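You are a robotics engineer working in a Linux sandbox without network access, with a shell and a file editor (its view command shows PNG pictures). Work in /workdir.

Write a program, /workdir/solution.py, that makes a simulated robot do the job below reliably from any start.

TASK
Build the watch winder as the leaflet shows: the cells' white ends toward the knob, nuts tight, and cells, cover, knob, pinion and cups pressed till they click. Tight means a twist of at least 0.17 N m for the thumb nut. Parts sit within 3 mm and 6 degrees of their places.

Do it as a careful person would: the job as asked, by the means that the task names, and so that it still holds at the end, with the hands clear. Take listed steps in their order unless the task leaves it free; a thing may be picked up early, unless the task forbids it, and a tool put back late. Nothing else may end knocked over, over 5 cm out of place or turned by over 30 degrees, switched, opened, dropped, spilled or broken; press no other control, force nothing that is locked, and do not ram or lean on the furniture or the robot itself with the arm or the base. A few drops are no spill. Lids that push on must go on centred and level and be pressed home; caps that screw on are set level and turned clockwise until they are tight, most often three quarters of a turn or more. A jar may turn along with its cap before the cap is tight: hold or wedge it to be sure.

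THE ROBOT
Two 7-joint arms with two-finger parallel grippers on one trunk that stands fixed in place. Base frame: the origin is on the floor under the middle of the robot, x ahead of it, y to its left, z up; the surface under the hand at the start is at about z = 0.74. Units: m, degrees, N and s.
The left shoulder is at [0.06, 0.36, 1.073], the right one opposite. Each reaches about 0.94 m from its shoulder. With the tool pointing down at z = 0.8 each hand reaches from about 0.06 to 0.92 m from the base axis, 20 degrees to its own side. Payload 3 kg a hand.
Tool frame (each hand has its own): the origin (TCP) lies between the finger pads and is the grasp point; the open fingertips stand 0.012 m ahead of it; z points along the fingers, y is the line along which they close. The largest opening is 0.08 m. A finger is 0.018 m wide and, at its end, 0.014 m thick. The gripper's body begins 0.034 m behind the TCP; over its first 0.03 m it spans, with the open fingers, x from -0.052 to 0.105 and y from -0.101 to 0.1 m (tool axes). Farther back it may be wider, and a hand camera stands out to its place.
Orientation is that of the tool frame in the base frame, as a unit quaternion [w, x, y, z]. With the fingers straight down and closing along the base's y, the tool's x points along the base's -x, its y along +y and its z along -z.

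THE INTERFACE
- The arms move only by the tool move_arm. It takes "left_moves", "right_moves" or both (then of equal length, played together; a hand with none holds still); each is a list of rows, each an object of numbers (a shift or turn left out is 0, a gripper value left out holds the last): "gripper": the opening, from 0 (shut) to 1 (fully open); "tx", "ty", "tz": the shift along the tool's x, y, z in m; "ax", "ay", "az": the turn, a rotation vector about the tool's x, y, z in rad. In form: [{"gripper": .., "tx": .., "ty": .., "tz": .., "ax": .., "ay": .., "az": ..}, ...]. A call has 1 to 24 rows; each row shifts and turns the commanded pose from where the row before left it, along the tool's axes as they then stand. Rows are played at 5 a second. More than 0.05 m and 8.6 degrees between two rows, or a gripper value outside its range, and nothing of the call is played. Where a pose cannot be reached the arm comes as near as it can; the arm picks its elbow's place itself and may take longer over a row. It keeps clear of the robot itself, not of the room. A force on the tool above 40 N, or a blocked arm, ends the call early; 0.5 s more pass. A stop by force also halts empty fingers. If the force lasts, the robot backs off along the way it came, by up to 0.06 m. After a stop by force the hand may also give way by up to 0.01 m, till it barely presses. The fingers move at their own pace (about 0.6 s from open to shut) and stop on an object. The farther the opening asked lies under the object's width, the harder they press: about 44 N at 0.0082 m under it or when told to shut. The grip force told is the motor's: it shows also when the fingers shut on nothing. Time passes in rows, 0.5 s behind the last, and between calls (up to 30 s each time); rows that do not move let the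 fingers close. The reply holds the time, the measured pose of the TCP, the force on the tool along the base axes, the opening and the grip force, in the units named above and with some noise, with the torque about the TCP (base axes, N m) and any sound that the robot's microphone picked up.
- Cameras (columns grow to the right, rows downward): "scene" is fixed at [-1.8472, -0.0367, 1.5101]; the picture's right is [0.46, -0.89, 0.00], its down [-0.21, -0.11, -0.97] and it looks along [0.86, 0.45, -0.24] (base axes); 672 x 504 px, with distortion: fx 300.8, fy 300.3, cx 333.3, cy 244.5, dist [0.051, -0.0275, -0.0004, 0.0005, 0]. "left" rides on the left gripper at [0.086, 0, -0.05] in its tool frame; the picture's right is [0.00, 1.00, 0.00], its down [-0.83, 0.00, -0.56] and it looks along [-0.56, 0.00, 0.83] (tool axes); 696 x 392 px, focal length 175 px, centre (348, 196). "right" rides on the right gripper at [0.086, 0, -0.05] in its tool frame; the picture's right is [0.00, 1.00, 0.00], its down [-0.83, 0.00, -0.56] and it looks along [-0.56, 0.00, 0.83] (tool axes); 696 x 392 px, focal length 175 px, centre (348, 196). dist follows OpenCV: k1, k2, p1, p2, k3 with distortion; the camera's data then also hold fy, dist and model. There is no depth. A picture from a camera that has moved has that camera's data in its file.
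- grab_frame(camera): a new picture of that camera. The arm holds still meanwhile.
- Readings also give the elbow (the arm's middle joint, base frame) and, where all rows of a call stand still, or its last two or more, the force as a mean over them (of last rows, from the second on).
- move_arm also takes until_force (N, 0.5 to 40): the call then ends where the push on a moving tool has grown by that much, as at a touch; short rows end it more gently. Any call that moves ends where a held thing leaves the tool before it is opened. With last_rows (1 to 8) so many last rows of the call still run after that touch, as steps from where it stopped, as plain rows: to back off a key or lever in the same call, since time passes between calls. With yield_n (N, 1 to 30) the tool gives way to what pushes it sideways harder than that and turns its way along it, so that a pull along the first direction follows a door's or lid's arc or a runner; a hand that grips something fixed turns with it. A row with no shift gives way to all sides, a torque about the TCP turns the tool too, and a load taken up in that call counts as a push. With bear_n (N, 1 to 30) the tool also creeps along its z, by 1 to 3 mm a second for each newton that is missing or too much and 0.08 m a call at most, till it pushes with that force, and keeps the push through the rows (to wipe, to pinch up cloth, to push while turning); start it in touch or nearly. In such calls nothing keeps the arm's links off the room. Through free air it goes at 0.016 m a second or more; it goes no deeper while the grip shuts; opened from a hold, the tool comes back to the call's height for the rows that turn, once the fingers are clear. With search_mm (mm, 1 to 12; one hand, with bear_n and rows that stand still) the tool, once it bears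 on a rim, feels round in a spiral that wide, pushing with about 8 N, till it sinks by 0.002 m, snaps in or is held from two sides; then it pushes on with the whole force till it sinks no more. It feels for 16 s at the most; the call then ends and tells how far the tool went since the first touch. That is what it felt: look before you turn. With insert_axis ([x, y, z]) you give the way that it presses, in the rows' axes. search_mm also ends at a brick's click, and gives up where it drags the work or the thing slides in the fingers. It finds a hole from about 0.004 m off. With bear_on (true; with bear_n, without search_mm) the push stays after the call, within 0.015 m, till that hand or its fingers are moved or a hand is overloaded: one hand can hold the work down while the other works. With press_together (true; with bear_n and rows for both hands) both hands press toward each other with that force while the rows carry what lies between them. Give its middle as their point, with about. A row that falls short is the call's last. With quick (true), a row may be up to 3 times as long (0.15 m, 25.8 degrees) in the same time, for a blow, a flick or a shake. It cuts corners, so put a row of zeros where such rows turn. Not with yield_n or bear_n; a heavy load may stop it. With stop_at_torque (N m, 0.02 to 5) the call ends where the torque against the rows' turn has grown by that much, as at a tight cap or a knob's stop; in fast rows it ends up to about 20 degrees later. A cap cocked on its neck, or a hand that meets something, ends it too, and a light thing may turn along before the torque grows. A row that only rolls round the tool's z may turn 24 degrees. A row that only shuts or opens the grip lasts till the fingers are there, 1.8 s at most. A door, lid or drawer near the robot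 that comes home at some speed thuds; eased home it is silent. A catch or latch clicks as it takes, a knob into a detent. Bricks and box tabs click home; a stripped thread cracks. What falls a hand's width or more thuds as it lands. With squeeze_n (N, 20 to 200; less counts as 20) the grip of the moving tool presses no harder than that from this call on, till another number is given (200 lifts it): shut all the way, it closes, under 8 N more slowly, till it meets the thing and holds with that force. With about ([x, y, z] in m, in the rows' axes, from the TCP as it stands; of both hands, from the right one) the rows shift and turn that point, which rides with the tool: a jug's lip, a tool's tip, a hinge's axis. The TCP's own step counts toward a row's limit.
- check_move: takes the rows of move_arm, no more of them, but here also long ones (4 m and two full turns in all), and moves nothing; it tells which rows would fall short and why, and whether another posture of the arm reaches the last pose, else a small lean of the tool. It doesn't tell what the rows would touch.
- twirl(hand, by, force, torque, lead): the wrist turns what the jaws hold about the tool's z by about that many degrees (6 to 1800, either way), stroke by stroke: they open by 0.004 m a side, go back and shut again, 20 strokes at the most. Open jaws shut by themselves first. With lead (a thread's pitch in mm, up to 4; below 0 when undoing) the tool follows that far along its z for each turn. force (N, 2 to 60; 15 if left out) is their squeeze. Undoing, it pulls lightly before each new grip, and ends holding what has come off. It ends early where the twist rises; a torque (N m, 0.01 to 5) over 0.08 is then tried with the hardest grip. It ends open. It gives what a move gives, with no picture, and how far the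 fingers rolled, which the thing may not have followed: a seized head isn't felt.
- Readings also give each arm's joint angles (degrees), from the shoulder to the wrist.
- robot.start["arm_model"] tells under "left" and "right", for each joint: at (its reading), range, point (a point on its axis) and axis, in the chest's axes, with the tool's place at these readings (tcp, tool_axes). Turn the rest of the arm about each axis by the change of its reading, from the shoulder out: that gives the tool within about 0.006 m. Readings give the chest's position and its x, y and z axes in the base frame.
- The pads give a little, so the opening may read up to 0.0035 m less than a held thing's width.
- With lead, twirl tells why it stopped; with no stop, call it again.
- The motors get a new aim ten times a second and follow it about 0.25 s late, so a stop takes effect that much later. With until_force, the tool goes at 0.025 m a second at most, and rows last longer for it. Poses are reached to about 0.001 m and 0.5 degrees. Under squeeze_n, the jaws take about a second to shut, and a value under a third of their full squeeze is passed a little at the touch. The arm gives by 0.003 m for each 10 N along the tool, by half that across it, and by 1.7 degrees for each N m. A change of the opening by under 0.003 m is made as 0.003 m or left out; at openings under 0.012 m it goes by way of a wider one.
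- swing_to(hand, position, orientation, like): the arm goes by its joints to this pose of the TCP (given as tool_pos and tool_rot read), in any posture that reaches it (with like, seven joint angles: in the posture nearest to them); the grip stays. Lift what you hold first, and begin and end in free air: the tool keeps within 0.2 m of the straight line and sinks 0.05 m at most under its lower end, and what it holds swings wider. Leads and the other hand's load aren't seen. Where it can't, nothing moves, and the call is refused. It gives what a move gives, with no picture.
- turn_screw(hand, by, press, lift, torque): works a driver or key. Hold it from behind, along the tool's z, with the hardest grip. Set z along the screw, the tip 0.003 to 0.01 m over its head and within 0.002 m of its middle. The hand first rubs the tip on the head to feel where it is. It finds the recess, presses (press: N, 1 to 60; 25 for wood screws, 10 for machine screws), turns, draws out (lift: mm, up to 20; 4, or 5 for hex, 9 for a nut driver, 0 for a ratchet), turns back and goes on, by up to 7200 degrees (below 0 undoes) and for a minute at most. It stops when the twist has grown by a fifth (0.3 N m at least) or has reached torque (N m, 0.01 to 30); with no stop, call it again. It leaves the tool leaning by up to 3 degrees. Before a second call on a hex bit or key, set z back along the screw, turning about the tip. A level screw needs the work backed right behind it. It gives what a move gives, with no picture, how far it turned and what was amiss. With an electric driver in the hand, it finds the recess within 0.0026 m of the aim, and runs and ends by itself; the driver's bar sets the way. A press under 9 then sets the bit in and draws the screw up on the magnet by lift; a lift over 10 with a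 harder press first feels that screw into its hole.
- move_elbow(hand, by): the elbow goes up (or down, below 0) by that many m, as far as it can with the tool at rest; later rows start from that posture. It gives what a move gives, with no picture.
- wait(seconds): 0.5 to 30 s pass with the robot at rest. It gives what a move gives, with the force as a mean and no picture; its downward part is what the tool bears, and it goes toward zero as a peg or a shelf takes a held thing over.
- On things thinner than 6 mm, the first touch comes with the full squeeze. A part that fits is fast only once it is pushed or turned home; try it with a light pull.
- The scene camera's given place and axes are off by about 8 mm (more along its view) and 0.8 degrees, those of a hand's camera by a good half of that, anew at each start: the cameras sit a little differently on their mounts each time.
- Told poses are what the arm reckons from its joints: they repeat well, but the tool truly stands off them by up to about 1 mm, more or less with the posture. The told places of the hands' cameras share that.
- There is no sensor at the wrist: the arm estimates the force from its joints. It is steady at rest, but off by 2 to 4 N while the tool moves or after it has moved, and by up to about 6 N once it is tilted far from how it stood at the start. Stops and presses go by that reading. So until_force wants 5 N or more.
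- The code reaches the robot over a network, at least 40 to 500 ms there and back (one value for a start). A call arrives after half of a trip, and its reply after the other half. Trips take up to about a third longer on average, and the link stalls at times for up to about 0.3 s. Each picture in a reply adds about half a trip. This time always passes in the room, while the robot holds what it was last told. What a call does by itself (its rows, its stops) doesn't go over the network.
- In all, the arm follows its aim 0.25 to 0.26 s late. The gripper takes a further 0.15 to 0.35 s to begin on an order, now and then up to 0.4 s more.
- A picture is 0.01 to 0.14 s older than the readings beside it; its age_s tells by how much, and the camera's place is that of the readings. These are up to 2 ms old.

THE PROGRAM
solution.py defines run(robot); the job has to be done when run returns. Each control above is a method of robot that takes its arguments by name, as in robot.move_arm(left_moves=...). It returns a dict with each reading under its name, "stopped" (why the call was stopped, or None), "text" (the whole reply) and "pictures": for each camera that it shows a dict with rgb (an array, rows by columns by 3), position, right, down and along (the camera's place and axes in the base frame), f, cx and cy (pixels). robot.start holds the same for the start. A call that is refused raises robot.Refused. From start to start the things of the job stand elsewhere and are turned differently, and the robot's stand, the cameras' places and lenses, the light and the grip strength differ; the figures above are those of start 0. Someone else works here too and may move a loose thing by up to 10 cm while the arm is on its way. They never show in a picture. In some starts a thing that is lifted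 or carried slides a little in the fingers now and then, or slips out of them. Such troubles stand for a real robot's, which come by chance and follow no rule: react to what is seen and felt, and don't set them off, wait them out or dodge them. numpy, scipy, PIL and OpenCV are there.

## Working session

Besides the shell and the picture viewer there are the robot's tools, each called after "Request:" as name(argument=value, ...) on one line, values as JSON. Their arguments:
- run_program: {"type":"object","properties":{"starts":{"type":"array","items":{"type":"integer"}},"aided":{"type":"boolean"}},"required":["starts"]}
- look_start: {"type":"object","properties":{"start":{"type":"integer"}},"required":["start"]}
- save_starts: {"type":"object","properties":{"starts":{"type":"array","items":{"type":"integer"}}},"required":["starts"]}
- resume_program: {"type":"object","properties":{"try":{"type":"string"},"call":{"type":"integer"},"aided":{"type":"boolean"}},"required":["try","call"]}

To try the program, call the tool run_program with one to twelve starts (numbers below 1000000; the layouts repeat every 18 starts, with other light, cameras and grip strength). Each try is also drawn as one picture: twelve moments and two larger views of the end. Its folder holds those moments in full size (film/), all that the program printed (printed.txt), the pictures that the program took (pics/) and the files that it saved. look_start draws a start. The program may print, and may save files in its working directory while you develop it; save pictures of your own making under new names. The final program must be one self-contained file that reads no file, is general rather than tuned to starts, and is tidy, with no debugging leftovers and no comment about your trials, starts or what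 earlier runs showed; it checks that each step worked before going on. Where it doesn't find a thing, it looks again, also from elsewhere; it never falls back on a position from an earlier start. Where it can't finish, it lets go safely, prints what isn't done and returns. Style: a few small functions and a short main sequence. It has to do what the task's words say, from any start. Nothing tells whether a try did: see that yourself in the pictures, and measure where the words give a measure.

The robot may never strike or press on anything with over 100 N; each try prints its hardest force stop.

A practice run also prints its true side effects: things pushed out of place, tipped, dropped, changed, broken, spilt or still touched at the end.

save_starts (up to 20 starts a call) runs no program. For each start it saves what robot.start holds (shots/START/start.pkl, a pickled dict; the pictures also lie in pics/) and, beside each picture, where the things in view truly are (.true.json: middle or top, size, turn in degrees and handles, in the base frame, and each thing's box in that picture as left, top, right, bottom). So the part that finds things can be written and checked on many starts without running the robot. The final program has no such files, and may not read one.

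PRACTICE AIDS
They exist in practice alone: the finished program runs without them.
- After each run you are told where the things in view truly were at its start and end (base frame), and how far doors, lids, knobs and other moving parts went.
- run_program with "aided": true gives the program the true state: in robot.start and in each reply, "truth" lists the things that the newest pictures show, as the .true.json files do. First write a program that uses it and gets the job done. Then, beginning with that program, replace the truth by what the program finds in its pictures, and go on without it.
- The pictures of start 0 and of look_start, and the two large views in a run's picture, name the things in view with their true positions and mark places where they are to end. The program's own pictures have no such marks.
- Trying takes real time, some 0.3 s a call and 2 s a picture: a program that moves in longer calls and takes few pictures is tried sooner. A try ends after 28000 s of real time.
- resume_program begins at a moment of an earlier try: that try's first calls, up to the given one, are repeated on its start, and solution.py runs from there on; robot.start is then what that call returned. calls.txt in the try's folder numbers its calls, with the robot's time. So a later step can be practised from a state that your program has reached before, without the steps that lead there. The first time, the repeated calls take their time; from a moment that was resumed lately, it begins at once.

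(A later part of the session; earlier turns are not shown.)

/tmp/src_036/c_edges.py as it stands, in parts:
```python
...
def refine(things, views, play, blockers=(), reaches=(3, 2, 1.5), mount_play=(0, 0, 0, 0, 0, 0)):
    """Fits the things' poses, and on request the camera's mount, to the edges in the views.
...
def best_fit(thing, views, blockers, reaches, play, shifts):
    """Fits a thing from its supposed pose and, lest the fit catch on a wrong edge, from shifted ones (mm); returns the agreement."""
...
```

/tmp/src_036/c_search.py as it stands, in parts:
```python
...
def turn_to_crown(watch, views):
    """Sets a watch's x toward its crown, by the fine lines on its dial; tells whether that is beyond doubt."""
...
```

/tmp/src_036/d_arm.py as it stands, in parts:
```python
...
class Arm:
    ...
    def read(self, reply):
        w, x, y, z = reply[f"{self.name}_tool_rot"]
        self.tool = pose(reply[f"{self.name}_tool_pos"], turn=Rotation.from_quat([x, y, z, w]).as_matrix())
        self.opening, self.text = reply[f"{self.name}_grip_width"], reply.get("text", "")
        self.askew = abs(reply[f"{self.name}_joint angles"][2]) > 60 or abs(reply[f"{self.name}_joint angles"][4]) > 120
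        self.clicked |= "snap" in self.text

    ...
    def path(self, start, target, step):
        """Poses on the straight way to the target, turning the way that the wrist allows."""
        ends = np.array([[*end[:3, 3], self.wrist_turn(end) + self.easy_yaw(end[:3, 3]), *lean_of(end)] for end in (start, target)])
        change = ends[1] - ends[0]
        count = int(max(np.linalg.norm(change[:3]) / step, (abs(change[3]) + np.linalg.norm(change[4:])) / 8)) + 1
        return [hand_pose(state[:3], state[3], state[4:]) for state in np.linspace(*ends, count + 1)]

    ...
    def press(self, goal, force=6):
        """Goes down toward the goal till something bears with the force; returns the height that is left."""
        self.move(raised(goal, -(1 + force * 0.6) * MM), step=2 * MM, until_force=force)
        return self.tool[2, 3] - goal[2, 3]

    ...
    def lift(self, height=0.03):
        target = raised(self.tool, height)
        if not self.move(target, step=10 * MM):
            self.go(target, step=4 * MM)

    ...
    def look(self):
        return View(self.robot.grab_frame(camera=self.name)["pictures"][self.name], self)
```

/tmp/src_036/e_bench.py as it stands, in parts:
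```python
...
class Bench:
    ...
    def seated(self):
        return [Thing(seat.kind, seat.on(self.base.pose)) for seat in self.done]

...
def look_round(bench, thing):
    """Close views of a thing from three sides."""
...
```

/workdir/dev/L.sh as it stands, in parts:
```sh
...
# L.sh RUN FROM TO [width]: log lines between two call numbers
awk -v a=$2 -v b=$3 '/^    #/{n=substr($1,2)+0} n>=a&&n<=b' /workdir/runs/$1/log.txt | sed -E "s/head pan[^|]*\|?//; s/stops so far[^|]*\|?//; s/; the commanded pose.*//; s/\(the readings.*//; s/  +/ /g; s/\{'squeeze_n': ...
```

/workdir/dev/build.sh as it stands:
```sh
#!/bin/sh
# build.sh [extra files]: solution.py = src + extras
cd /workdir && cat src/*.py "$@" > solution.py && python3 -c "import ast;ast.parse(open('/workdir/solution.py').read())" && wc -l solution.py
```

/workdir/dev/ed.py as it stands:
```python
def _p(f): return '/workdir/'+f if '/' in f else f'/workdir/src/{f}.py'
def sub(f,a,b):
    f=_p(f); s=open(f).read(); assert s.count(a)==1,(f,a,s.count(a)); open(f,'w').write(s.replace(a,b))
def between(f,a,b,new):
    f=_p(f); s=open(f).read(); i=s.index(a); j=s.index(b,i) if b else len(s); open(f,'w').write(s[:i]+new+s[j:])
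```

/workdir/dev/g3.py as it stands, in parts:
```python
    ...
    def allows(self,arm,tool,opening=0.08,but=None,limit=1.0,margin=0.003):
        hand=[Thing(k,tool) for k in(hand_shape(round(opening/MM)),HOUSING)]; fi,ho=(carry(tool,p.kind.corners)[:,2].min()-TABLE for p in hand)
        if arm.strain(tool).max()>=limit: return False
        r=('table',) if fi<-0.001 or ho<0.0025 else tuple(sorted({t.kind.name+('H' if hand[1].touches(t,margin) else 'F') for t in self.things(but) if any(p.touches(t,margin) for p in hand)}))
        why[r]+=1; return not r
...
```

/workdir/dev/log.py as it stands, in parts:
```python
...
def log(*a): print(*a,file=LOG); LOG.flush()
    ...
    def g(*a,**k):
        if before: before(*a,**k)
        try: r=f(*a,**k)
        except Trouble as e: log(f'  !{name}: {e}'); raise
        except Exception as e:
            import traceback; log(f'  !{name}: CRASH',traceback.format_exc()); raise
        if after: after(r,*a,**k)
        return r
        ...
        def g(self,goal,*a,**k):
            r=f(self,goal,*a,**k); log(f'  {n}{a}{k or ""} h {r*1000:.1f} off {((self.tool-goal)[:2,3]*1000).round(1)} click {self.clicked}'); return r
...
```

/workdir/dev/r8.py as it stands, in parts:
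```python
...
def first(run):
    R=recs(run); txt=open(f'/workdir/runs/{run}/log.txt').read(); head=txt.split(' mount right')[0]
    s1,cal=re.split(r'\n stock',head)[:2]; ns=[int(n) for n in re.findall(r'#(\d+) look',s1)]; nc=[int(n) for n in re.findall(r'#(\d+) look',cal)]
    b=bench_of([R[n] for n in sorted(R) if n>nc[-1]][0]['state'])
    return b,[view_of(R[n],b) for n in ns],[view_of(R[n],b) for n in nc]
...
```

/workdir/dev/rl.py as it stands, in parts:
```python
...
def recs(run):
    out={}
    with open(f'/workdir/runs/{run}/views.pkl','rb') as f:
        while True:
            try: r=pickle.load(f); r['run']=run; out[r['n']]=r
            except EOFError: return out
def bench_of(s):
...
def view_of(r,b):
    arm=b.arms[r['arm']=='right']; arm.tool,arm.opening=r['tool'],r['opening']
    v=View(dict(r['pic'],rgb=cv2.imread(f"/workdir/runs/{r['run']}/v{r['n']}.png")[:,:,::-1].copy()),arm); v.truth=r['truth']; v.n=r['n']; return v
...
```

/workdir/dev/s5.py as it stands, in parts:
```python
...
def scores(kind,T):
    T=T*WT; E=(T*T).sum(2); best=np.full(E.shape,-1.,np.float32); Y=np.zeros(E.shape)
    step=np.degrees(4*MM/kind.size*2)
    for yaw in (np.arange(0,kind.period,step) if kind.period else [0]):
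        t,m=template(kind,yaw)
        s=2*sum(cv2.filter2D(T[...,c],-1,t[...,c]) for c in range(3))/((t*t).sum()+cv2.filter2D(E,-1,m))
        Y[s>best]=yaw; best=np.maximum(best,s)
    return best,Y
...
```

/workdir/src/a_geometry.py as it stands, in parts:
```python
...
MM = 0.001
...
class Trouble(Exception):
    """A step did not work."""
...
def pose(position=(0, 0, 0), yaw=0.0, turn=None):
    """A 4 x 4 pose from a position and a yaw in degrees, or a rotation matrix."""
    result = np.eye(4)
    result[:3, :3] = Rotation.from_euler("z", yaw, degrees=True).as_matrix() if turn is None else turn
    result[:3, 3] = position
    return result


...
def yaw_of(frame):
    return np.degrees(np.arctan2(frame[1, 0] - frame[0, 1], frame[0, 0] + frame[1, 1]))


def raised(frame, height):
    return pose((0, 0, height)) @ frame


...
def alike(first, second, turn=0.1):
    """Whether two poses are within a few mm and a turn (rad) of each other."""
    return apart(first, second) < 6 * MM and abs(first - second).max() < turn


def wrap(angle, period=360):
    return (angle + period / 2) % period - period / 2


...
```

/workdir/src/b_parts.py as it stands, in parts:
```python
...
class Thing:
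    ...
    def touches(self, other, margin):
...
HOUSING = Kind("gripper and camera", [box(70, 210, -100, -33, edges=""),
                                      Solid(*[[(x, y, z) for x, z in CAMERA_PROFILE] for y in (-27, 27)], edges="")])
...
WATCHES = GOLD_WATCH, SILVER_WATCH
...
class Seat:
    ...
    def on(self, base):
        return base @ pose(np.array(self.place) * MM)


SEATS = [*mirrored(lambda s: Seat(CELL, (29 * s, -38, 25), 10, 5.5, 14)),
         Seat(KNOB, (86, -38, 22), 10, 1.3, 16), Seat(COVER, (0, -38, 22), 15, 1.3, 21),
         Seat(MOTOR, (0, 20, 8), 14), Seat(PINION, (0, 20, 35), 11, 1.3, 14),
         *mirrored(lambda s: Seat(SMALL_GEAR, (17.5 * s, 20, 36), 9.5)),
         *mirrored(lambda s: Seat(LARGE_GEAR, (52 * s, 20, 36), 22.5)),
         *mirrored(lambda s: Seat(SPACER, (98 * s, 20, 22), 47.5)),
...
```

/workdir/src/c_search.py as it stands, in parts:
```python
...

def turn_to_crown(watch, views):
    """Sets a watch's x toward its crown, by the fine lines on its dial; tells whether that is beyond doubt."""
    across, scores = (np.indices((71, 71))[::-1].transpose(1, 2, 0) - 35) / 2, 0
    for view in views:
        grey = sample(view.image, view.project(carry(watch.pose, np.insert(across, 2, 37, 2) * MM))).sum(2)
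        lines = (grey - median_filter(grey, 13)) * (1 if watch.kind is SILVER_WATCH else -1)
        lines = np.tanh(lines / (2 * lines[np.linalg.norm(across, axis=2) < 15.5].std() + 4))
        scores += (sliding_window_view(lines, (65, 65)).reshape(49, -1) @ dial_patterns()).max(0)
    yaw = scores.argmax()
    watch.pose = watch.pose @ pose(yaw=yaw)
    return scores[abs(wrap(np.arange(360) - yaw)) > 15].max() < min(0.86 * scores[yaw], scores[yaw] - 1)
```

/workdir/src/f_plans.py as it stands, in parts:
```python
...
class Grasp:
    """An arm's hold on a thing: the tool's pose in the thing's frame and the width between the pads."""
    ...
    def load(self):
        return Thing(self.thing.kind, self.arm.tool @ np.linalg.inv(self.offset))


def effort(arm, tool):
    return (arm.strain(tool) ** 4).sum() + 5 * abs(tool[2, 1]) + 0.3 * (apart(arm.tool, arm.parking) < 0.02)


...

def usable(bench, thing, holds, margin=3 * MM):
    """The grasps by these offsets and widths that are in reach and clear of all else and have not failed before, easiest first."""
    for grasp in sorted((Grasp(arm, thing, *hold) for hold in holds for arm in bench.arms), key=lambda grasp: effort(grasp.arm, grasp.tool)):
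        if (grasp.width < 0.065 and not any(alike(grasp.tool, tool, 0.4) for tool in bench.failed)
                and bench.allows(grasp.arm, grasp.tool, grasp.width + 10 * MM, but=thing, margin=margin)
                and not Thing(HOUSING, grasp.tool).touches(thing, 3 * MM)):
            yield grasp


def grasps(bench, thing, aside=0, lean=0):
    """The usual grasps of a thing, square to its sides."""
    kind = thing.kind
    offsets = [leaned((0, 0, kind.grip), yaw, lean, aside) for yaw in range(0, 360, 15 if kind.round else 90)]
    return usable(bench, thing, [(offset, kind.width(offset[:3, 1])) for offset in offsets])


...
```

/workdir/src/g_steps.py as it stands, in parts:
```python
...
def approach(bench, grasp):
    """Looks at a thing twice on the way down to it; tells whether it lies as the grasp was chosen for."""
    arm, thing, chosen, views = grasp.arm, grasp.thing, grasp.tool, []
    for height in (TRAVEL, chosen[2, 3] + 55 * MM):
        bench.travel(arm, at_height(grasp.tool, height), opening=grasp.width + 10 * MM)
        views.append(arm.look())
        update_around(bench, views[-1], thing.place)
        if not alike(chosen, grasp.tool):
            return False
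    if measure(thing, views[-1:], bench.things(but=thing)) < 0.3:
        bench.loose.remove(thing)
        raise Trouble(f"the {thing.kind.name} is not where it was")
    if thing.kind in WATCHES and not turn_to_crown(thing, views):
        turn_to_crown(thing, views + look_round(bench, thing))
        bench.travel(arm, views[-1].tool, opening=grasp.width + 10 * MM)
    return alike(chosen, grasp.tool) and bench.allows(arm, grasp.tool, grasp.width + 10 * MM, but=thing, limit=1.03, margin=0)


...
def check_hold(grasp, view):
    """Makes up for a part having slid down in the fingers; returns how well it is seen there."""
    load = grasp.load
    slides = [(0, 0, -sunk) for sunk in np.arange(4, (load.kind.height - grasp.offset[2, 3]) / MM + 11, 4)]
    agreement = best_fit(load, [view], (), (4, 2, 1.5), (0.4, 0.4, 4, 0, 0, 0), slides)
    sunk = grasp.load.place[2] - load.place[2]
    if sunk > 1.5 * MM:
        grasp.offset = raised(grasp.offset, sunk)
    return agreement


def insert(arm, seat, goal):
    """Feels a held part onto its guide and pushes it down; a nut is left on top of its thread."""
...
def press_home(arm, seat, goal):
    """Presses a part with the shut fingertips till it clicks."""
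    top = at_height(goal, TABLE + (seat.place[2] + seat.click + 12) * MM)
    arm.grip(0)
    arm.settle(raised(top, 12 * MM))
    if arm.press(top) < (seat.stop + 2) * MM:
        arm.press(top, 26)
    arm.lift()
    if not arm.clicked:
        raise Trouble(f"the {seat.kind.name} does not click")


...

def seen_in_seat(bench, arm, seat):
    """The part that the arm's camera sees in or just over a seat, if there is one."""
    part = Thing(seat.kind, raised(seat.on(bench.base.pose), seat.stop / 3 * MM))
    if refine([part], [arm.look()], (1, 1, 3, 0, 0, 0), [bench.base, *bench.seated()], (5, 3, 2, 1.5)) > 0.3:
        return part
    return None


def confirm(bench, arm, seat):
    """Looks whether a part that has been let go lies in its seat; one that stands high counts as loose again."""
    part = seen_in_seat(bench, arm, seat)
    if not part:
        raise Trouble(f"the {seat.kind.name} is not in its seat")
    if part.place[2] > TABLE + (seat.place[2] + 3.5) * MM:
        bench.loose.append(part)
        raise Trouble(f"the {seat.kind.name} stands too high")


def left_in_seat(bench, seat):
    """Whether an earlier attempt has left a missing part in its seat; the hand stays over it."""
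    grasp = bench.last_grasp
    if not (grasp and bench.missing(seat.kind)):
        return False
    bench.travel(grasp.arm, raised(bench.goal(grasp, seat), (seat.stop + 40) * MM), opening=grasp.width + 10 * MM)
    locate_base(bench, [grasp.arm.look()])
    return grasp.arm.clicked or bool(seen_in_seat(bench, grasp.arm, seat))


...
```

```bash
cd /workdir/dev; cat dl.py; cat > y1.py <<'E'
from rl import *
import glob,re
for d in sorted(glob.glob('/workdir/runs/03[0-7]_*')):
    run=d.split('/')[-1]
    try: L=open(d+'/log.txt').read().split('\n')
    except: continue
    cur=None; ns=[]
    for i,l in enumerate(L):
        if l.startswith('FIT'): cur=l
        if cur and 'watch' in cur and l.startswith('  hold'):
            m=re.search(r'#(\d+) look',L[i-1]); t=re.search(r'dyaw (-?\d+)',l)
            if m and t: ns.append((int(m[1]),int(t[1])))
    if not ns: continue
    R=recs(run); out=[]
    for n,t in ns:
        try: b=bench_of(R[n]['state'])
        except KeyError: continue
        v=view_of(R[n],b); g=v.arm.grasp
        if not g or g.thing.kind not in WATCHES: continue
        w=g.load; y0=yaw_of(w.pose); p=w.pose
        best_fit(w,[v],(),(4,2,1.5),(0.4,0.4,4,0,0,0),[(0,0,-4),(0,0,-8)])
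        ok=turn_to_crown(w,[v])
        out.append(f"{w.kind.name[0]} {t}/{wrap(yaw_of(w.pose)-y0):.0f}{'' if ok else '?'}")
    print(run,*out,sep=' | ')
E
OMP_NUM_THREADS=1 OPENBLAS_NUM_THREADS=1 python3 y1.py
```

```text
import glob,pickle,types,json,time,os
import numpy as np
np.set_printoptions(precision=2,suppress=True,linewidth=220)
SRC=''.join(open(f).read() for f in sorted(glob.glob('/workdir/src/*.py')))
exec(compile(SRC,'SRC','exec'),globals())
class FakeArm:
    def __init__(s,name): s.name=name; s.mount=np.eye(4)
def mkview(pic,arm):
    arm.tool=pose(pic['tool_pos'],turn=pic['tool_R']); arm.opening=pic['grip']; v=View(pic,arm); v.pic=pic; return v
def loadset(run):
    arms={h:FakeArm(h) for h in ('left','right')}; V={}
    for f in sorted(glob.glob(f'/workdir/runs/{run}/v_*.pkl')):
        n=os.path.basename(f)[2:-4]; V[n]=mkview(pickle.load(open(f,'rb')),arms[n.split('_')[0]])
    truth={}
    for v in V.values():
        for t in v.pic['truth']: truth[(t['name'],tuple(t['centre']))]=t
    return arms,V,list(truth.values())
RUNS=[os.path.basename(p) for p in sorted(glob.glob('/workdir/runs/00[67]_*'))]
def mstr(m): return np.r_[m[:3,3]*1000,Rotation.from_matrix(m[:3,:3]).as_rotvec(degrees=True)]
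def pstr(T): return np.r_[T[:3,3]*1000,Rotation.from_matrix(T[:3,:3]).as_euler('xyz',degrees=True)]
def overlay(view,things,blockers=(),sz=380,pad=6):
    P=[outline(t,view,blockers)[1] for t in things]; uv=np.vstack(P)
    if len(uv)==0: return np.zeros((sz,sz,3),np.uint8)
    c=(uv.min(0)+uv.max(0))/2; r=(uv.max(0)-uv.min(0)).max()/2+pad; k=sz/(2*r)
    M=np.array([[k,0,sz/2-k*c[0]],[0,k,sz/2-k*c[1]]])
    im=cv2.warpAffine(view.image[...,::-1].astype(np.uint8),M,(sz,sz),flags=cv2.INTER_CUBIC)
    for q in uv@M[:,:2].T+M[:,2]: cv2.circle(im,(int(q[0]*16),int(q[1]*16)),10,(0,255,0),-1,cv2.LINE_AA,4)
    return im
def sheet(ims,n,path='/workdir/pics/a.png'):
    ims=list(ims)
    while len(ims)%n: ims.append(ims[0]*0)
    cv2.imwrite(path,np.vstack([np.hstack(ims[i:i+n]) for i in range(0,len(ims),n)]))
030_start0 | g 0/-1 | s 0/0
030_start10 | g 0/0
030_start14 | g 0/0 | s 0/1
030_start15 | g 0/1 | s -3/-3
030_start17 | g 0/0 | s 0/0
030_start2 | g -1/-1 | s 0/0?
030_start5 | g 1/0 | s 1/1
030_start7 | g 1/1 | s 1/1
030_start8 | g 0/0 | s 0/0
032_start1 | g 0/0? | s 0/0
032_start11 | g 1/0 | s 0/0
032_start12 | g -1/0 | s -1/-1
032_start13 | g 0/0 | s 1/1
032_start16 | g 0/30? | s 1/1
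032_start20 | g 0/1 | s 1/1
032_start26 | g 1/1 | s 0/0
032_start3 | g 1/0 | s 0/0
032_start4 | g 0/0 | s 1/1
035_start100 | g 1/1 | s -1/-1
035_start101 | g 1/1 | s 0/0
035_start102 | g -1/-1 | s 0/0
035_start104 | g 0/1? | s 0/0
035_start105 | g 1/0 | s 0/0
035_start106 | g 0/0 | s 0/0
035_start107 | g 0/0 | s 0/0
035_start108 | g 0/0 | s 1/1
035_start110 | g 1/1 | s 0/1?
035_start111 | g -3/-1 | s 0/0
036_start114 | g 0/-1 | g 0/-1 | s 0/1 | s 1/1
036_start117 | g 0/1 | g 1/1 | s 0/0
036_start120 | g 1/1 | g 0/1 | s -1/0 | s 11/1 | s 1/1 | s 1/0
036_start122 | g 1/1 | g 1/1 | g 1/0 | s 0/0 | s 0/0
037_start124 | g 1/1 | g 4/4 | s 1/1? | s 1/1
037_start125 | g 0/0 | g 0/0 | s 0/1 | s 0/0
037_start126 | g 0/0 | g -1/0 | s 1/1 | s 0/1
037_start128 | g 0/0 | g 0/0 | s 0/1 | s 0/0
037_start129 | g 1/0 | g 1/1 | s 0/0 | s 0/0
037_start131 | g -1/0 | g 0/0 | g 3/4 | s 0/0 | s 1/0
037_start132 | g -1/0 | g -1/-1 | s 0/-1 | s 0/0
037_start134 | g 1/1 | g 0/0 | g -1/0 | s 0/1 | s 0/0 | s -1/0
037_start135 | g 0/1 | g 0/-1 | g 0/0 | s 1/1
```

```bash
cd /workdir/runs; f() { sed -E 's/ j \[[^]]*\]//; s/head pan[^|]*\|//; s/stops so far[^|]*\|?//' | cut -c1-200; }; n=$(grep -n "not in its seat" 037_start132/log.txt | head -1 | cut -d: -f1); sed -n "$((n-22)),$((n+1))p" 037_start132/log.txt | f; grep -n "LEFT IN\|SEATED large" 037_start132/log.txt | f; echo; n=$(grep -n "does not click" 037_start125/log.txt | head -1 | cut -d: -f1); sed -n "$((n-34)),$((n+1))p" 037_start125/log.txt | f;
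```

```text
    #634 look left
  hold agree 0.73 [0.1 0.  0. ] [-0.3  0.6  0. ] true [-1.   0.5 -0.1] h 32 dyaw 0 tilt 0
    #635 1102.5 l 1 [664.9 283.3 811.5] yaw -44.9 lean 0.2 F [1, 1, -2] w 15.4 g 36.9 
    #636 1107.2 l 20 [697.7 -70.6 849.7] yaw -89.4 lean 0.2 F [0, 0, 0] w 15.4 g 37.5 
    #637 look left
  base moved 0.6 [676.6 -18.8 -89.2] agree 0.95 true [0.2 0.4 0. ] h 70 dyaw 0 tilt 0
    #638 1108.8 l 4{'until_force': 8} [697.7 -70.6 831.7] yaw -89.4 lean 0.2 F [0, 0, -1] w 15.4 g 36.7 
    #639 look left
  hold agree 0.70 [0.1 0.4 0.5] [-0.9  0.5 -0. ] true [-0.5  0.2 -0.1] h 32 dyaw 0 tilt 0
  base moved 0.1 [676.6 -18.7 -89.1] agree 1.00 true [0.3 0.4 0. ] h 70 dyaw 0 tilt 0
    #640 1109.8 l 1 [696.7 -70.3 823.4] yaw -88.9 lean 0.4 F [0, -2, 0] w 15.4 g 36.7 
    #641 1110.5 l 1 [697.4 -71.  822.7] yaw -88.9 lean 0.5 F [-1, -1, 1] w 15.4 g 37.2 
    #642 1111.5 l 1 [697.7 -70.6 823.3] yaw -89.4 lean 0.2 F [-1, -2, 0] w 15.4 g 36.3 
    #643 1112.3 l 1 [698.  -70.1 823. ] yaw -89.4 lean 0.2 F [0, 0, -2] w 15.4 g 36.9 
    #644 1113.1 l 1 [697.6 -70.8 822.8] yaw -88.9 lean 0.5 F [0, 0, 0] w 15.4 g 36.9 
    #645 1115.1 l 15{'until_force': 6} [697.4 -71.  813.8] yaw -88.7 lean 0.2 F [1, -2, -1] w 15.0 g 37.5 stopped in row 7 (left hand): TOUCH
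  press() h 16.2 off [-0.  -0.5] click False
    #646 1126.1 l 6{'bear_n': 8, 'search_mm': 3} [690.2 -72.2 796.9] yaw -88.9 lean 0.2 F [-4, 0, 1] w 15.0 g 36.8 the left tool went since the first touch: [-0.0073, -0.0008, -0.0007] | stopped in ro
  wiggle(3,) h -0.7 off [-7.2 -1.7] click False
    #647 1128.0 l 1{'squeeze_n': 200} [690.2 -72.2 796.9] yaw -88.9 lean 0.2 F [0, -1, 0] w 22.1 g 0.0 
    #648 1129.4 l 4 [691.7 -71.9 827.2] yaw -88.9 lean 0.2 F [0, -1, 0] w 22.1 g 0.1 
    #649 look left
  !confirm: the large gear is not in its seat
  !fit: the large gear is not in its seat
893: LEFT IN SEAT
897:  SEATED large gear click False agree 0.78 [ 0.3  0.6 -0.2  0.1  0.5  0. ] true [-0.1  0.4  0. ] h 32 dyaw 0 tilt 0
967:  SEATED large gear click False agree 0.77 [0.6 0.3 1.3 0.1 0.9 0. ] true [0.7 0.3 0. ] h 32 dyaw 0 tilt 0

    #1519 2805.9 r 1{'squeeze_n': 200} [ 810.4 -383.9  763.9] yaw 44.8 lean 0.3 F [0, -1, 1] w 57.0 g 44.8  
    #1520 2807.3 r 3 [ 810.3 -383.9  783.9] yaw 44.8 lean 0.3 F [-1, 0, 0] w 57.0 g 44.7  
    #1521 look right
  hold agree 0.55 [ 0.   0.3 -0.4] [-0.4 -1.1  0. ] no truth
    #1522 2809.0 r 2 [ 810.1 -384.7  831.5] yaw 44.8 lean 0.3 F [-2, -2, 0] w 57.0 g 45.0  
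    #1523 2813.0 r 16 [ 792.  -138.3  864.4] yaw 101.4 lean 0.5 F [-2, -2, 0] w 57.0 g 44.5  
    #1524 look right
  base moved 1.0 [ 782.8 -192.5  -78.8] agree 1.00 true [1.7 0.9 0. ] h 70 dyaw -0 tilt 0
    #1525 2815.1 r 5{'until_force': 8} [ 791.6 -136.9  843.9] yaw 101.0 lean 0.4 F [-1, -1, 1] w 57.0 g 44.9  
    #1526 look right
  hold agree 0.65 [0.5 0.2 0.3] [-0.2 -0.5 -0. ] no truth
  base moved 0.4 [ 783.  -192.7  -78.8] agree 1.00 true [1.4 0.7 0. ] h 70 dyaw -0 tilt 0
    #1527 2816.6 r 1 [ 792.9 -138.6  834.1] yaw 101.0 lean 0.2 F [-1, -2, 2] w 57.0 g 44.8  
    #1528 2817.6 r 1 [ 792.3 -138.   835.9] yaw 101.4 lean 0.5 F [0, -1, 1] w 57.0 g 45.1  
    #1529 2818.5 r 1 [ 793.2 -137.7  834.6] yaw 101.0 lean 0.4 F [0, -1, 1] w 57.0 g 44.6  
    #1530 2819.7 r 1 [ 792.2 -137.5  834.8] yaw 101.0 lean 0.3 F [-2, -2, 1] w 57.0 g 44.9  
    #1531 2820.6 r 1 [ 792.2 -138.2  834.7] yaw 101.4 lean 0.5 F [0, -1, 0] w 57.0 g 44.7  
    #1532 2823.3 r 9{'until_force': 6} [ 793.1 -138.2  824. ] yaw 101.0 lean 0.2 F [0, -2, 1] w 57.0 g 44.7   stopped in row 9 (right hand): TOUCH
  press() h 1.1 off [ 0.5 -0.3] click False
    #1533 2826.0 r 9{'until_force': 24} [ 793.2 -138.2  824. ] yaw 101.0 lean 0.2 F [-2, -2, 2] w 57.0 g 45.5   stopped in row 9 (right hand): TOUCH
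  press(24,) h 1.1 off [0.1 0. ] click False
    #1534 2827.3 r 1{'squeeze_n': 200} [ 793.2 -138.2  823.1] yaw 101.0 lean 0.2 F [-1, -2, 0] w 64.2 g 0.1  
    #1535 2829.0 r 4 [ 793.  -138.1  853.4] yaw 101.0 lean 0.2 F [0, -2, 0] w 64.2 g 0.0  
    #1536 2830.9 r 1{'squeeze_n': 200} [ 793.  -138.   853.2] yaw 101.0 lean 0.2 F [0, -2, 1] w 0.0 g 34.5  
    #1537 2831.9 r 1 [ 793.1 -138.3  835.6] yaw 101.0 lean 0.2 F [-1, -1, 2] w 0.0 g 34.6  
    #1538 2833.0 r 1 [ 792.  -138.1  834.4] yaw 101.4 lean 0.2 F [0, -2, 1] w 0.0 g 34.3  
    #1539 2833.9 r 1 [ 792.5 -137.6  834.7] yaw 101.1 lean 0.2 F [-1, -1, 1] w 0.0 g 34.8  
    #1540 2834.9 r 1 [ 792.9 -137.7  835. ] yaw 101.1 lean 0.1 F [-1, -1, 2] w 0.0 g 34.7  
    #1541 2835.9 r 1 [ 792.8 -137.7  834.9] yaw 101.1 lean 0.1 F [-1, -1, 2] w 0.0 g 34.0  
    #1542 2838.6 r 9{'until_force': 6} [ 792.6 -137.9  824.3] yaw 101.1 lean 0.6 F [-1, -2, 2] w 0.0 g 34.4   stopped in row 9 (right hand): TOUCH
  press() h 1.3 off [ 0. -0.] click False
    #1543 2841.2 r 9{'until_force': 26} [ 793.3 -138.1  824.3] yaw 101.1 lean 0.1 F [0, -3, 4] w 0.0 g 34.0   stopped in row 9 (right hand): TOUCH
  press(26,) h 1.3 off [ 0.7 -0.2] click False
    #1544 2842.9 r 4 [ 792.3 -138.4  852.5] yaw 101.1 lean 0.2 F [-2, -1, 1] w 0.0 g 34.2  
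  !fit: the cup does not click
    #1545 2844.1 r 1 [ 792.7 -138.2  890.8] yaw 101.1 lean 0.2 F [-1, -2, 1] w 0.0 g 34.0  
```

```bash
cd /workdir/runs; f() { sed -E 's/ j \[[^]]*\]//; s/head pan[^|]*\|//; s/stops so far[^|]*\|?//' | cut -c1-200; }; n=$(grep -n "does not click" 037_start125/log.txt | head -1 | cut -d: -f1); sed -n "$n,\$p" 037_start125/log.txt | grep -E "^  press|LEFT|FIT|snap" | head -8 | f; echo; n=$(grep -n "did not close on the knob" 037_start125/log.txt | head -1 | cut -d: -f1); sed -n "$((n-22)),$((n+1))p" 037_start125/log.txt | grep -v "look" | f; grep -h "^  press(2[46]" 03[0257]_*/log.txt | awk '{print $1,$NF}' | sort | uniq -c
```

```text
FIT 16 cup call 1635 clock 3068 real 2691
FIT 16 cup call 1726 clock 3314 real 2921
FIT 16 cup call 1831 clock 3576 real 3152
 LEFT IN SEAT
  press() h 1.2 off [ 0.6 -0.5] click False
    #1846 3609.8 r 9{'until_force': 26} [ 792.  -134.5  823.2] yaw 101.4 lean 0.3 F [-2, 0, 2] w 0.0 g 33.8  heard: snap |  stopped in row 9 (right hand): TOUCH
  press(26,) h 0.2 off [ 0.5 -0.2] click True
FIT 17 gold watch call 1847 clock 3611 real 3188

    #215 406.6 r 10{'until_force': 6} [ 744.5 -169.4  782.2] yaw 100.6 lean 0.1 F [-1, 1, -2] w 12.9 g 45.2  stopped in row 9 (right hand): TOUCH
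  press() h 3.9 off [-0.   1.4] click False
    #216 409.4 r 10{'until_force': 24} [ 744.6 -169.5  778.3] yaw 100.6 lean 0.2 F [-1, 3, 1] w 12.9 g 44.5  heard: snap | stopped in row 10 (right hand): TOUCH
  press(24,) h 0.0 off [ 0.1 -0.1] click True
    #217 410.8 r 1{'squeeze_n': 200} [ 744.5 -170.7  777.2] yaw 100.6 lean 0.0 F [-1, 0, 0] w 19.8 g 0.1 head pan, tilt: [-7.0, 44.9]
    #218 412.4 r 4 [ 743.9 -170.7  807.4] yaw 100.6 lean 0.0 F [0, 0, -2] w 19.8 g 0.0 head pan, tilt: [-7.0, 44.9]
FIT 2 knob call 218 clock 412 real 400
 approach knob right [ 633.3 -381.4  740.     0.     0.     0. ] lean 0 strain [0.01 0.09 0.   0.12 0.  ]
    #219 413.8 r 3 [ 744.2 -171.1  889.7] yaw 100.6 lean 0.2 F [0, 2, 0] w 19.8 g 0.1 head pan, tilt: [-7.0, 44.9]
    #220 416.7 r 7 [ 635.2 -378.8  890.8] yaw 45.0 lean 0.3 F [-2, 0, 0] w 33.8 g 0.0 head pan, tilt: [-7.0, 44.9]
    #222 419.2 r 2 [ 631.5 -382.   889.8] yaw 45.0 lean 0.3 F [-1, 1, 0] w 33.8 g 0.0 head pan, tilt: [-7.0, 44.9]
    #223 423.3 r 16{'until_force': 8} [ 633.5 -380.3  813.3] yaw 45.0 lean 0.2 F [-1, -1, 1] w 33.8 g 0.0 head pan, tilt: [-7.0, 44.9]
  there True knob [ 633.5 -379.7  740.     0.     0.     0. ] agree 0.67 no truth
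    #225 427.3 r 13{'until_force': 8} [ 633.2 -379.5  757.4] yaw 45.0 lean 0.2 F [-2, 0, 1] w 33.8 g 0.1 head pan, tilt: [-7.0, 44.9]
    #226 428.2 r 1 [ 634.3 -379.7  758.8] yaw 45.0 lean 0.2 F [-2, 1, 1] w 33.8 g 0.1 head pan, tilt: [-7.0, 44.9]
    #227 429.2 r 1 [ 633.2 -379.9  757.6] yaw 45.0 lean 0.3 F [-2, 1, 0] w 33.8 g 0.0 head pan, tilt: [-7.0, 44.9]
    #228 430.2 r 1 [ 633.4 -379.5  757.8] yaw 45.2 lean 0.2 F [-2, 1, 1] w 33.8 g 0.1 head pan, tilt: [-7.0, 44.9]
    #229 431.6 r 1{'squeeze_n': 200} [ 633.5 -379.8  757.8] yaw 45.2 lean 0.2 F [-2, 1, 0] w 0.0 g 35.2 head pan, tilt: [-7.0, 44.9]
    #230 432.9 r 1{'squeeze_n': 200} [ 633.5 -379.8  757.8] yaw 45.2 lean 0.2 F [-3, 1, 0] w 6.0 g 0.0 head pan, tilt: [-7.0, 44.9]
    #231 434.5 r 4 [ 633.1 -379.7  787.8] yaw 45.0 lean 0.3 F [0, 1, 0] w 6.0 g 0.0 head pan, tilt: [-7.0, 44.9]
  !fit: the fingers did not close on the knob
    #232 435.9 r 3 [ 633.  -379.9  890.1] yaw 45.0 lean 0.3 F [0, 0, 0] w 6.0 g 0.0 head pan, tilt: [-7.0, 44.9]
     13 press(24,) False
    251 press(24,) True
      2 press(26,) False
     53 press(26,) True
```

```bash
cd /workdir/dev; cp -r ../src /tmp/src_037; cat > /tmp/e1.py <<'E'
import sys; sys.path.insert(0,'/workdir/dev')
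from ed import *
sub('g_steps','''    if arm.press(top) < (seat.stop + 2) * MM:
        arm.press(top, 26)
    arm.lift()
''','''    for force in (6, 26, 33):
        if arm.press(top, force) > (seat.stop + 2) * MM or arm.clicked:
            break
    arm.lift()
''')
sub('c_search','''def turn_to_crown(watch, views):
    """Sets a watch's x toward its crown, by the fine lines on its dial; tells whether that is beyond doubt."""''',
'''def turn_to_crown(watch, views, lead=0.14):
    """Sets a watch's x toward its crown, if by the fine lines on its dial one turn has that lead over all others; tells whether it has."""''')
sub('c_search','''    watch.pose = watch.pose @ pose(yaw=yaw)
    return scores[abs(wrap(np.arange(360) - yaw)) > 15].max() < min(0.86 * scores[yaw], scores[yaw] - 1)
''','''    clear = scores[yaw] - scores[abs(wrap(np.arange(360) - yaw)) > 15].max() > lead * max(scores[yaw], 7)
    watch.pose = watch.pose @ pose(yaw=yaw * clear)
    return clear
''')
sub('g_steps','''        turn_to_crown(thing, views + look_round(bench, thing))
''','''        turn_to_crown(thing, views + look_round(bench, thing), lead=0)
''')
sub('g_steps','''    """Makes up for a part having slid down in the fingers; returns how well it is seen there."""''',
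'''    """Makes up for a part having slid down in the fingers, or a watch having turned; returns how well it is seen there."""''')
sub('g_steps','''        grasp.offset = raised(grasp.offset, sunk)
    return agreement
''','''        grasp.offset = raised(grasp.offset, sunk)
    if load.kind in WATCHES and turn_to_crown(load, [view]):
        grasp.offset = pose(yaw=yaw_of(grasp.load.pose) - yaw_of(load.pose)) @ grasp.offset
    return agreement
''')
between('g_steps','def seen_in_seat','def left_in_seat','''def seen_in_seat(bench, arm, seat):
    """The part that the arm's camera sees in or just over a seat, if there is one."""
    part, views = Thing(seat.kind, raised(seat.on(bench.base.pose), seat.stop / 3 * MM)), [arm.look()]
    agreement = refine([part], views, (1, 1, 3, 0, 0, 0), [bench.base, *bench.seated()], (5, 3, 2, 1.5))
    if seat.kind in WATCHES:
        turn_to_crown(part, views)
    return part if agreement > 0.3 else None


def confirm(bench, arm, seat):
    """Looks whether a part that has been let go lies in its seat; one that stands high or turned counts as loose again."""
    part = seen_in_seat(bench, arm, seat)
    if not part:
        raise Trouble(f"the {seat.kind.name} is not in its seat")
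    error = np.linalg.inv(seat.on(bench.base.pose)) @ part.pose
    if error[2, 3] > 3.5 * MM or abs(yaw_of(error)) > 5.5:
        bench.loose.append(part)
        raise Trouble(f"the {seat.kind.name} does not sit right")


''')
E
python3 /tmp/e1.py; grep -h "SEATED.*watch" ../runs/03[0-7]_*/log.txt | sed -E 's/.*\[([^]]*)\] (true|no).*dyaw (-?[0-9]+).*/\1 \3/' | awk '{print $6,$7}' | sort | uniq -c | sort -k1nr | tr '\n' ';'; grep -n -B3 -A12 "dyaw 11 " ../runs/036_start120/log.txt | sed -E 's/ j \[[^]]*\]//; s/head pan[^|]*\|?//; s/stops so far[^|]*\|?//' | cut -c1-170 | grep -v "^[0-9]*-    #.*look" | tail -20
```

```text
     10 0. -0;      9 1. 1;      8 1. 0;      6 -0. 0;      4 -0. -1;      4 0. 0;      4 1. -0;      3 -1. -1;      3 0. 1;      2 -0. -0;      2 -0. 1;      2 -1. 0;      1 -0.2 -1;      1 -0.3 -0;      1 -0.5 -0;      1 -1. -0;      1 -1. 1;      1 -1.5 -1;      1 -120.7 1;      1 -2. -0;      1 -2. -3;      1 -2.1 0;      1 -2.7 -4;      1 -2.8 -2;      1 0. -1;      1 0.2 -0;      1 0.2 1;      1 0.4 1;      1 0.5 1;      1 0.7 1;      1 1.1 1;      1 1.3 -0;      1 3. 4;      1 4. 4;1832:  there True silver watch [641.1 -62.2 816.4 -35.6 -32.5 138.4] agree 0.70 true [-20.   19.8 -10. ] h 79 dyaw 11 tilt 47
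1833-    #1555 2792.2 r 12{'until_force': 8} [638.9 -86.  839.6] yaw 83.3 lean 17.1 F [-1, 0, -1] w 61.8 g 0.1 
1834-    #1556 2793.0 r 1 [639.5 -86.7 839.1] yaw 83.2 lean 16.6 F [0, -1, 0] w 61.8 g 0.1 
1835-    #1557 2793.8 r 1 [638.5 -86.5 839. ] yaw 83.3 lean 16.8 F [2, 0, -2] w 61.8 g 0.0 
1836-    #1558 2794.6 r 1 [639.2 -85.  838.5] yaw 83.2 lean 16.6 F [-1, -1, -1] w 61.8 g 0.1 
1837-    #1559 2795.4 r 1 [639.3 -86.1 838.6] yaw 83.1 lean 17.1 F [0, 0, -1] w 61.8 g 0.1 
1838-    #1560 2796.2 r 1 [639.2 -86.3 839.8] yaw 83.5 lean 16.5 F [0, -1, -2] w 61.8 g 0.1 
1839-    #1561 2798.1 r 1{'squeeze_n': 200} [639.3 -86.6 839. ] yaw 83.5 lean 16.6 F [-1, -1, -2] w 51.0 g 32.3 
1840-    #1562 2799.3 r 3 [639.  -86.4 858.8] yaw 83.5 lean 16.6 F [0, 0, -2] w 51.0 g 31.7 
1842:  hold agree 0.49 [-0.9  2.   0.1] [-3.3  0.  -1.8] true [-20.1  19.6  -9.9] h 79 dyaw 11 tilt 47
1843- set_down silver watch [645. 110. 740.   0.   0. 180.]
1844-    #1564 2800.5 r 2 [638.6 -86.5 905.9] yaw 83.5 lean 16.5 F [-1, 1, -1] w 51.0 g 31.6 
1845-    #1565 2804.0 r 14 [645.2 110.3 859.2] yaw 134.8 lean 30.2 F [0, 1, 0] w 51.0 g 31.7 
1847-    #1567 2809.6 r 22{'until_force': 6} [645.7 110.1 774.5] yaw 135.2 lean 29.8 F [-2, -2, 2] w 51.0 g 32.1 stopped in row 22 (right hand): TOUCH
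1848-    #1568 2810.8 r 1{'squeeze_n': 200} [645.8 109.9 774.5] yaw 135.2 lean 29.8 F [-1, -2, 2] w 57.9 g 0.0 
1849-    #1569 2813.0 r 4 [645.9 110.1 804.2] yaw 135.2 lean 29.8 F [0, -1, 1] w 57.9 g 0.1 
1850-    #1570 2815.0 r 3 [646.5 110.  889.1] yaw 135.2 lean 29.8 F [-3, -2, 0] w 57.9 g 0.0 
1851-    #1571 2819.8 r 21 [ 348.2 -548.8 1052.7] yaw -0.1 lean 0.1 F [0, -1, -1] w 57.9 g 0.1 
1852-    #1572 2824.3 l 19 [644.5 108.2 889.8] yaw -148.4 lean 0.1 F [-2, 0, 0] w 80.1 g 0.0 
1853-    #1573 2828.1 l 16{'until_force': 8} [644.4 110.7 809.1] yaw -148.0 lean 0.3 F [-4, -1, 0] w 80.1 g 0.1 
```

```bash
cd /workdir/dev; cat > /tmp/e2.py <<'E'
import sys; sys.path.insert(0,'/workdir/dev')
from ed import *
between('f_plans','def usable','def grasps','''def has_room(bench, grasp, margin, limit=1.0):
    """Whether the hand reaches a grasp and its fingers meet nothing else as they close."""
    return (bench.allows(grasp.arm, grasp.tool, grasp.width + 10 * MM, grasp.thing, limit, margin)
            and bench.allows(grasp.arm, grasp.tool, grasp.width, grasp.thing, limit, 0))


def usable(bench, thing, holds, margin=3 * MM):
    """The grasps by these offsets and widths that are in reach and clear of all else and have not failed before, easiest first."""
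    for grasp in sorted((Grasp(arm, thing, *hold) for hold in holds for arm in bench.arms), key=lambda grasp: effort(grasp.arm, grasp.tool)):
        if (grasp.width < 0.065 and not any(alike(grasp.tool, tool, 0.4) for tool in bench.failed)
                and has_room(bench, grasp, margin) and not Thing(HOUSING, grasp.tool).touches(thing, 3 * MM)):
            yield grasp


''')
sub('g_steps','bench.allows(arm, grasp.tool, grasp.width + 10 * MM, but=thing, limit=1.03, margin=0)','has_room(bench, grasp, 0, 1.03)')
E
python3 /tmp/e2.py; cat > y2.py <<'E'
from rl import *
import glob,re
out=[]
for d in sorted(glob.glob('/workdir/runs/03[0-7]_*')):
    run=d.split('/')[-1]
    try: L=open(d+'/log.txt').read().split('\n')
    except: continue
    ns=[]
    for i,l in enumerate(L):
        if l.startswith('  SEATED') and 'watch' in l:
            m=re.search(r'#(\d+) look',L[i-1]); t=re.search(r'dyaw (-?\d+)',l)
            if m and t: ns.append((int(m[1]),int(t[1]),'gold' in l))
    if not ns: continue
    R=recs(run)
    for n,t,gold in ns:
        try: b=bench_of(R[n]['state'])
        except KeyError: continue
        v=view_of(R[n],b); v.arm.look=lambda: v; seat=SEATS[17 if gold else 18]
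        p=seen_in_seat(b,v.arm,seat); e=np.linalg.inv(seat.on(b.base.pose))@p.pose
        out.append(f"{t}/{yaw_of(e):.0f}{'' if turn_to_crown(p,[v]) else '?'}")
print(*out)
E
OMP_NUM_THREADS=1 OPENBLAS_NUM_THREADS=1 python3 y2.py; cat g2.py; ls -la /tmp/*.pkl | tail
```

```text
-2/-1 0/0 0/-0 -1/-1 1/1 1/1 -4/-3 1/1 0/0 -1/-1 0/-0? 1/1 1/1 1/1 1/1 0/-1 0/-1 1/0 0/0 0/-0 0/1 -1/-0 -1/-1? 0/-1 1/1 0/-0 1/1 0/1 0/0? 0/1 -1/-0 0/-0 0/0 0/-0 0/1 1/1 -1/-1 0/1 0/-0 0/0 0/0 0/0 1/1 1/1 0/-0 -1/-0 0/0 0/0 0/0 0/-1 0/1 1/0 0/0? -3/-3 0/1 0/-0 1/1 0/-0 1/1 1/1 0/0 0/1 4/0? 1/1 0/-0 0/0 0/-0 0/1 0/-0 1/-0? 1/1 0/1 4/4 1/0 -1/-1 0/1 -1/-1 -1/0 0/0
from rl import *
import dl
from multiprocessing import Pool
C=pickle.load(open('/tmp/cases.pkl','rb'))
def case(i):
    key,s,n,T=C[i]; b=bench_of(s); x=Thing(KD[n],T); b.loose.append(x); return b,x
def f(i):
    b,x=case(i); t0=time.time(); res=[]
    def rel(b,g,p): res.append(f"{'self' if g.thing is x else g.thing.kind.name} {g.arm.name[0]} lean {np.linalg.norm(lean_of(g.tool)):.0f} off {(g.offset[:3,3]*1000).round()} w {g.width*1000:.0f} roll {np.degrees(g.tool[2,1]):.0f} tip {np.degrees(np.arccos(min(1,p[2,2]))):.0f}")
    def sl(b,h,st): res.append(f'SLIDE {((st[1]@x.pose-x.pose)[:2,3]*1000).round()} turn {yaw_of(st[1]):.0f} lean {np.linalg.norm(lean_of(h.tool)):.0f}')
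    dl.relocate=rel; dl.slide=sl; seat=next(s for s in SEATS[len(b.done):]+SEATS if s.kind is x.kind.upright)
    if direct_grasp(b,[x],seat): res.append('direct')
    else:
        try: (stand_up if x.kind.tilt and not x.perched else shift)(b,x,seat)
        except Trouble: res.append('NONE')
    return i,f"{i:3} {C[i][0]:13}{C[i][2]:13} z{x.place[2]*1000-740:.0f} t{np.degrees(np.arccos(min(1,x.pose[2,2]))):.0f}",res[0],time.time()-t0
if __name__=='__main__':
    with Pool(2) as P: L=P.map(f,eval(sys.argv[2]) if len(sys.argv)>2 else range(len(C)),1)
    pickle.dump(L,open(sys.argv[1],'wb'))
    for i,a,r,t in L:
        if len(L)<40 or r[:4] not in('self','dire') or t>20: print(a,r,f'{t:.0f}s')
-rw-r--r-- 1 agent agent     9605 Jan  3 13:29 /tmp/g6.pkl
-rw-r--r-- 1 agent agent 21043607 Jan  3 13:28 /tmp/g8.pkl
-rw-r--r-- 1 agent agent     1042 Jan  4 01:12 /tmp/g_new.pkl
-rw-r--r-- 1 agent agent    20550 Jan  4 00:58 /tmp/g_old.pkl
-rw-r--r-- 1 agent agent  2045805 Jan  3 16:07 /tmp/p3.pkl
-rw-r--r-- 1 agent agent  1656921 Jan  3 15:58 /tmp/perch.pkl
-rw-r--r-- 1 agent agent   298388 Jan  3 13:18 /tmp/surv.pkl
-rw-r--r-- 1 agent agent 20766426 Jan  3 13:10 /tmp/trials0.pkl
-rw-r--r-- 1 agent agent 26288573 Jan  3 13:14 /tmp/trials1.pkl
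-rw-r--r-- 1 agent agent 10989329 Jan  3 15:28 /tmp/watches.pkl
```

```bash
cd /workdir; dev/build.sh dev/log.py
```

```text
1788 solution.py
```

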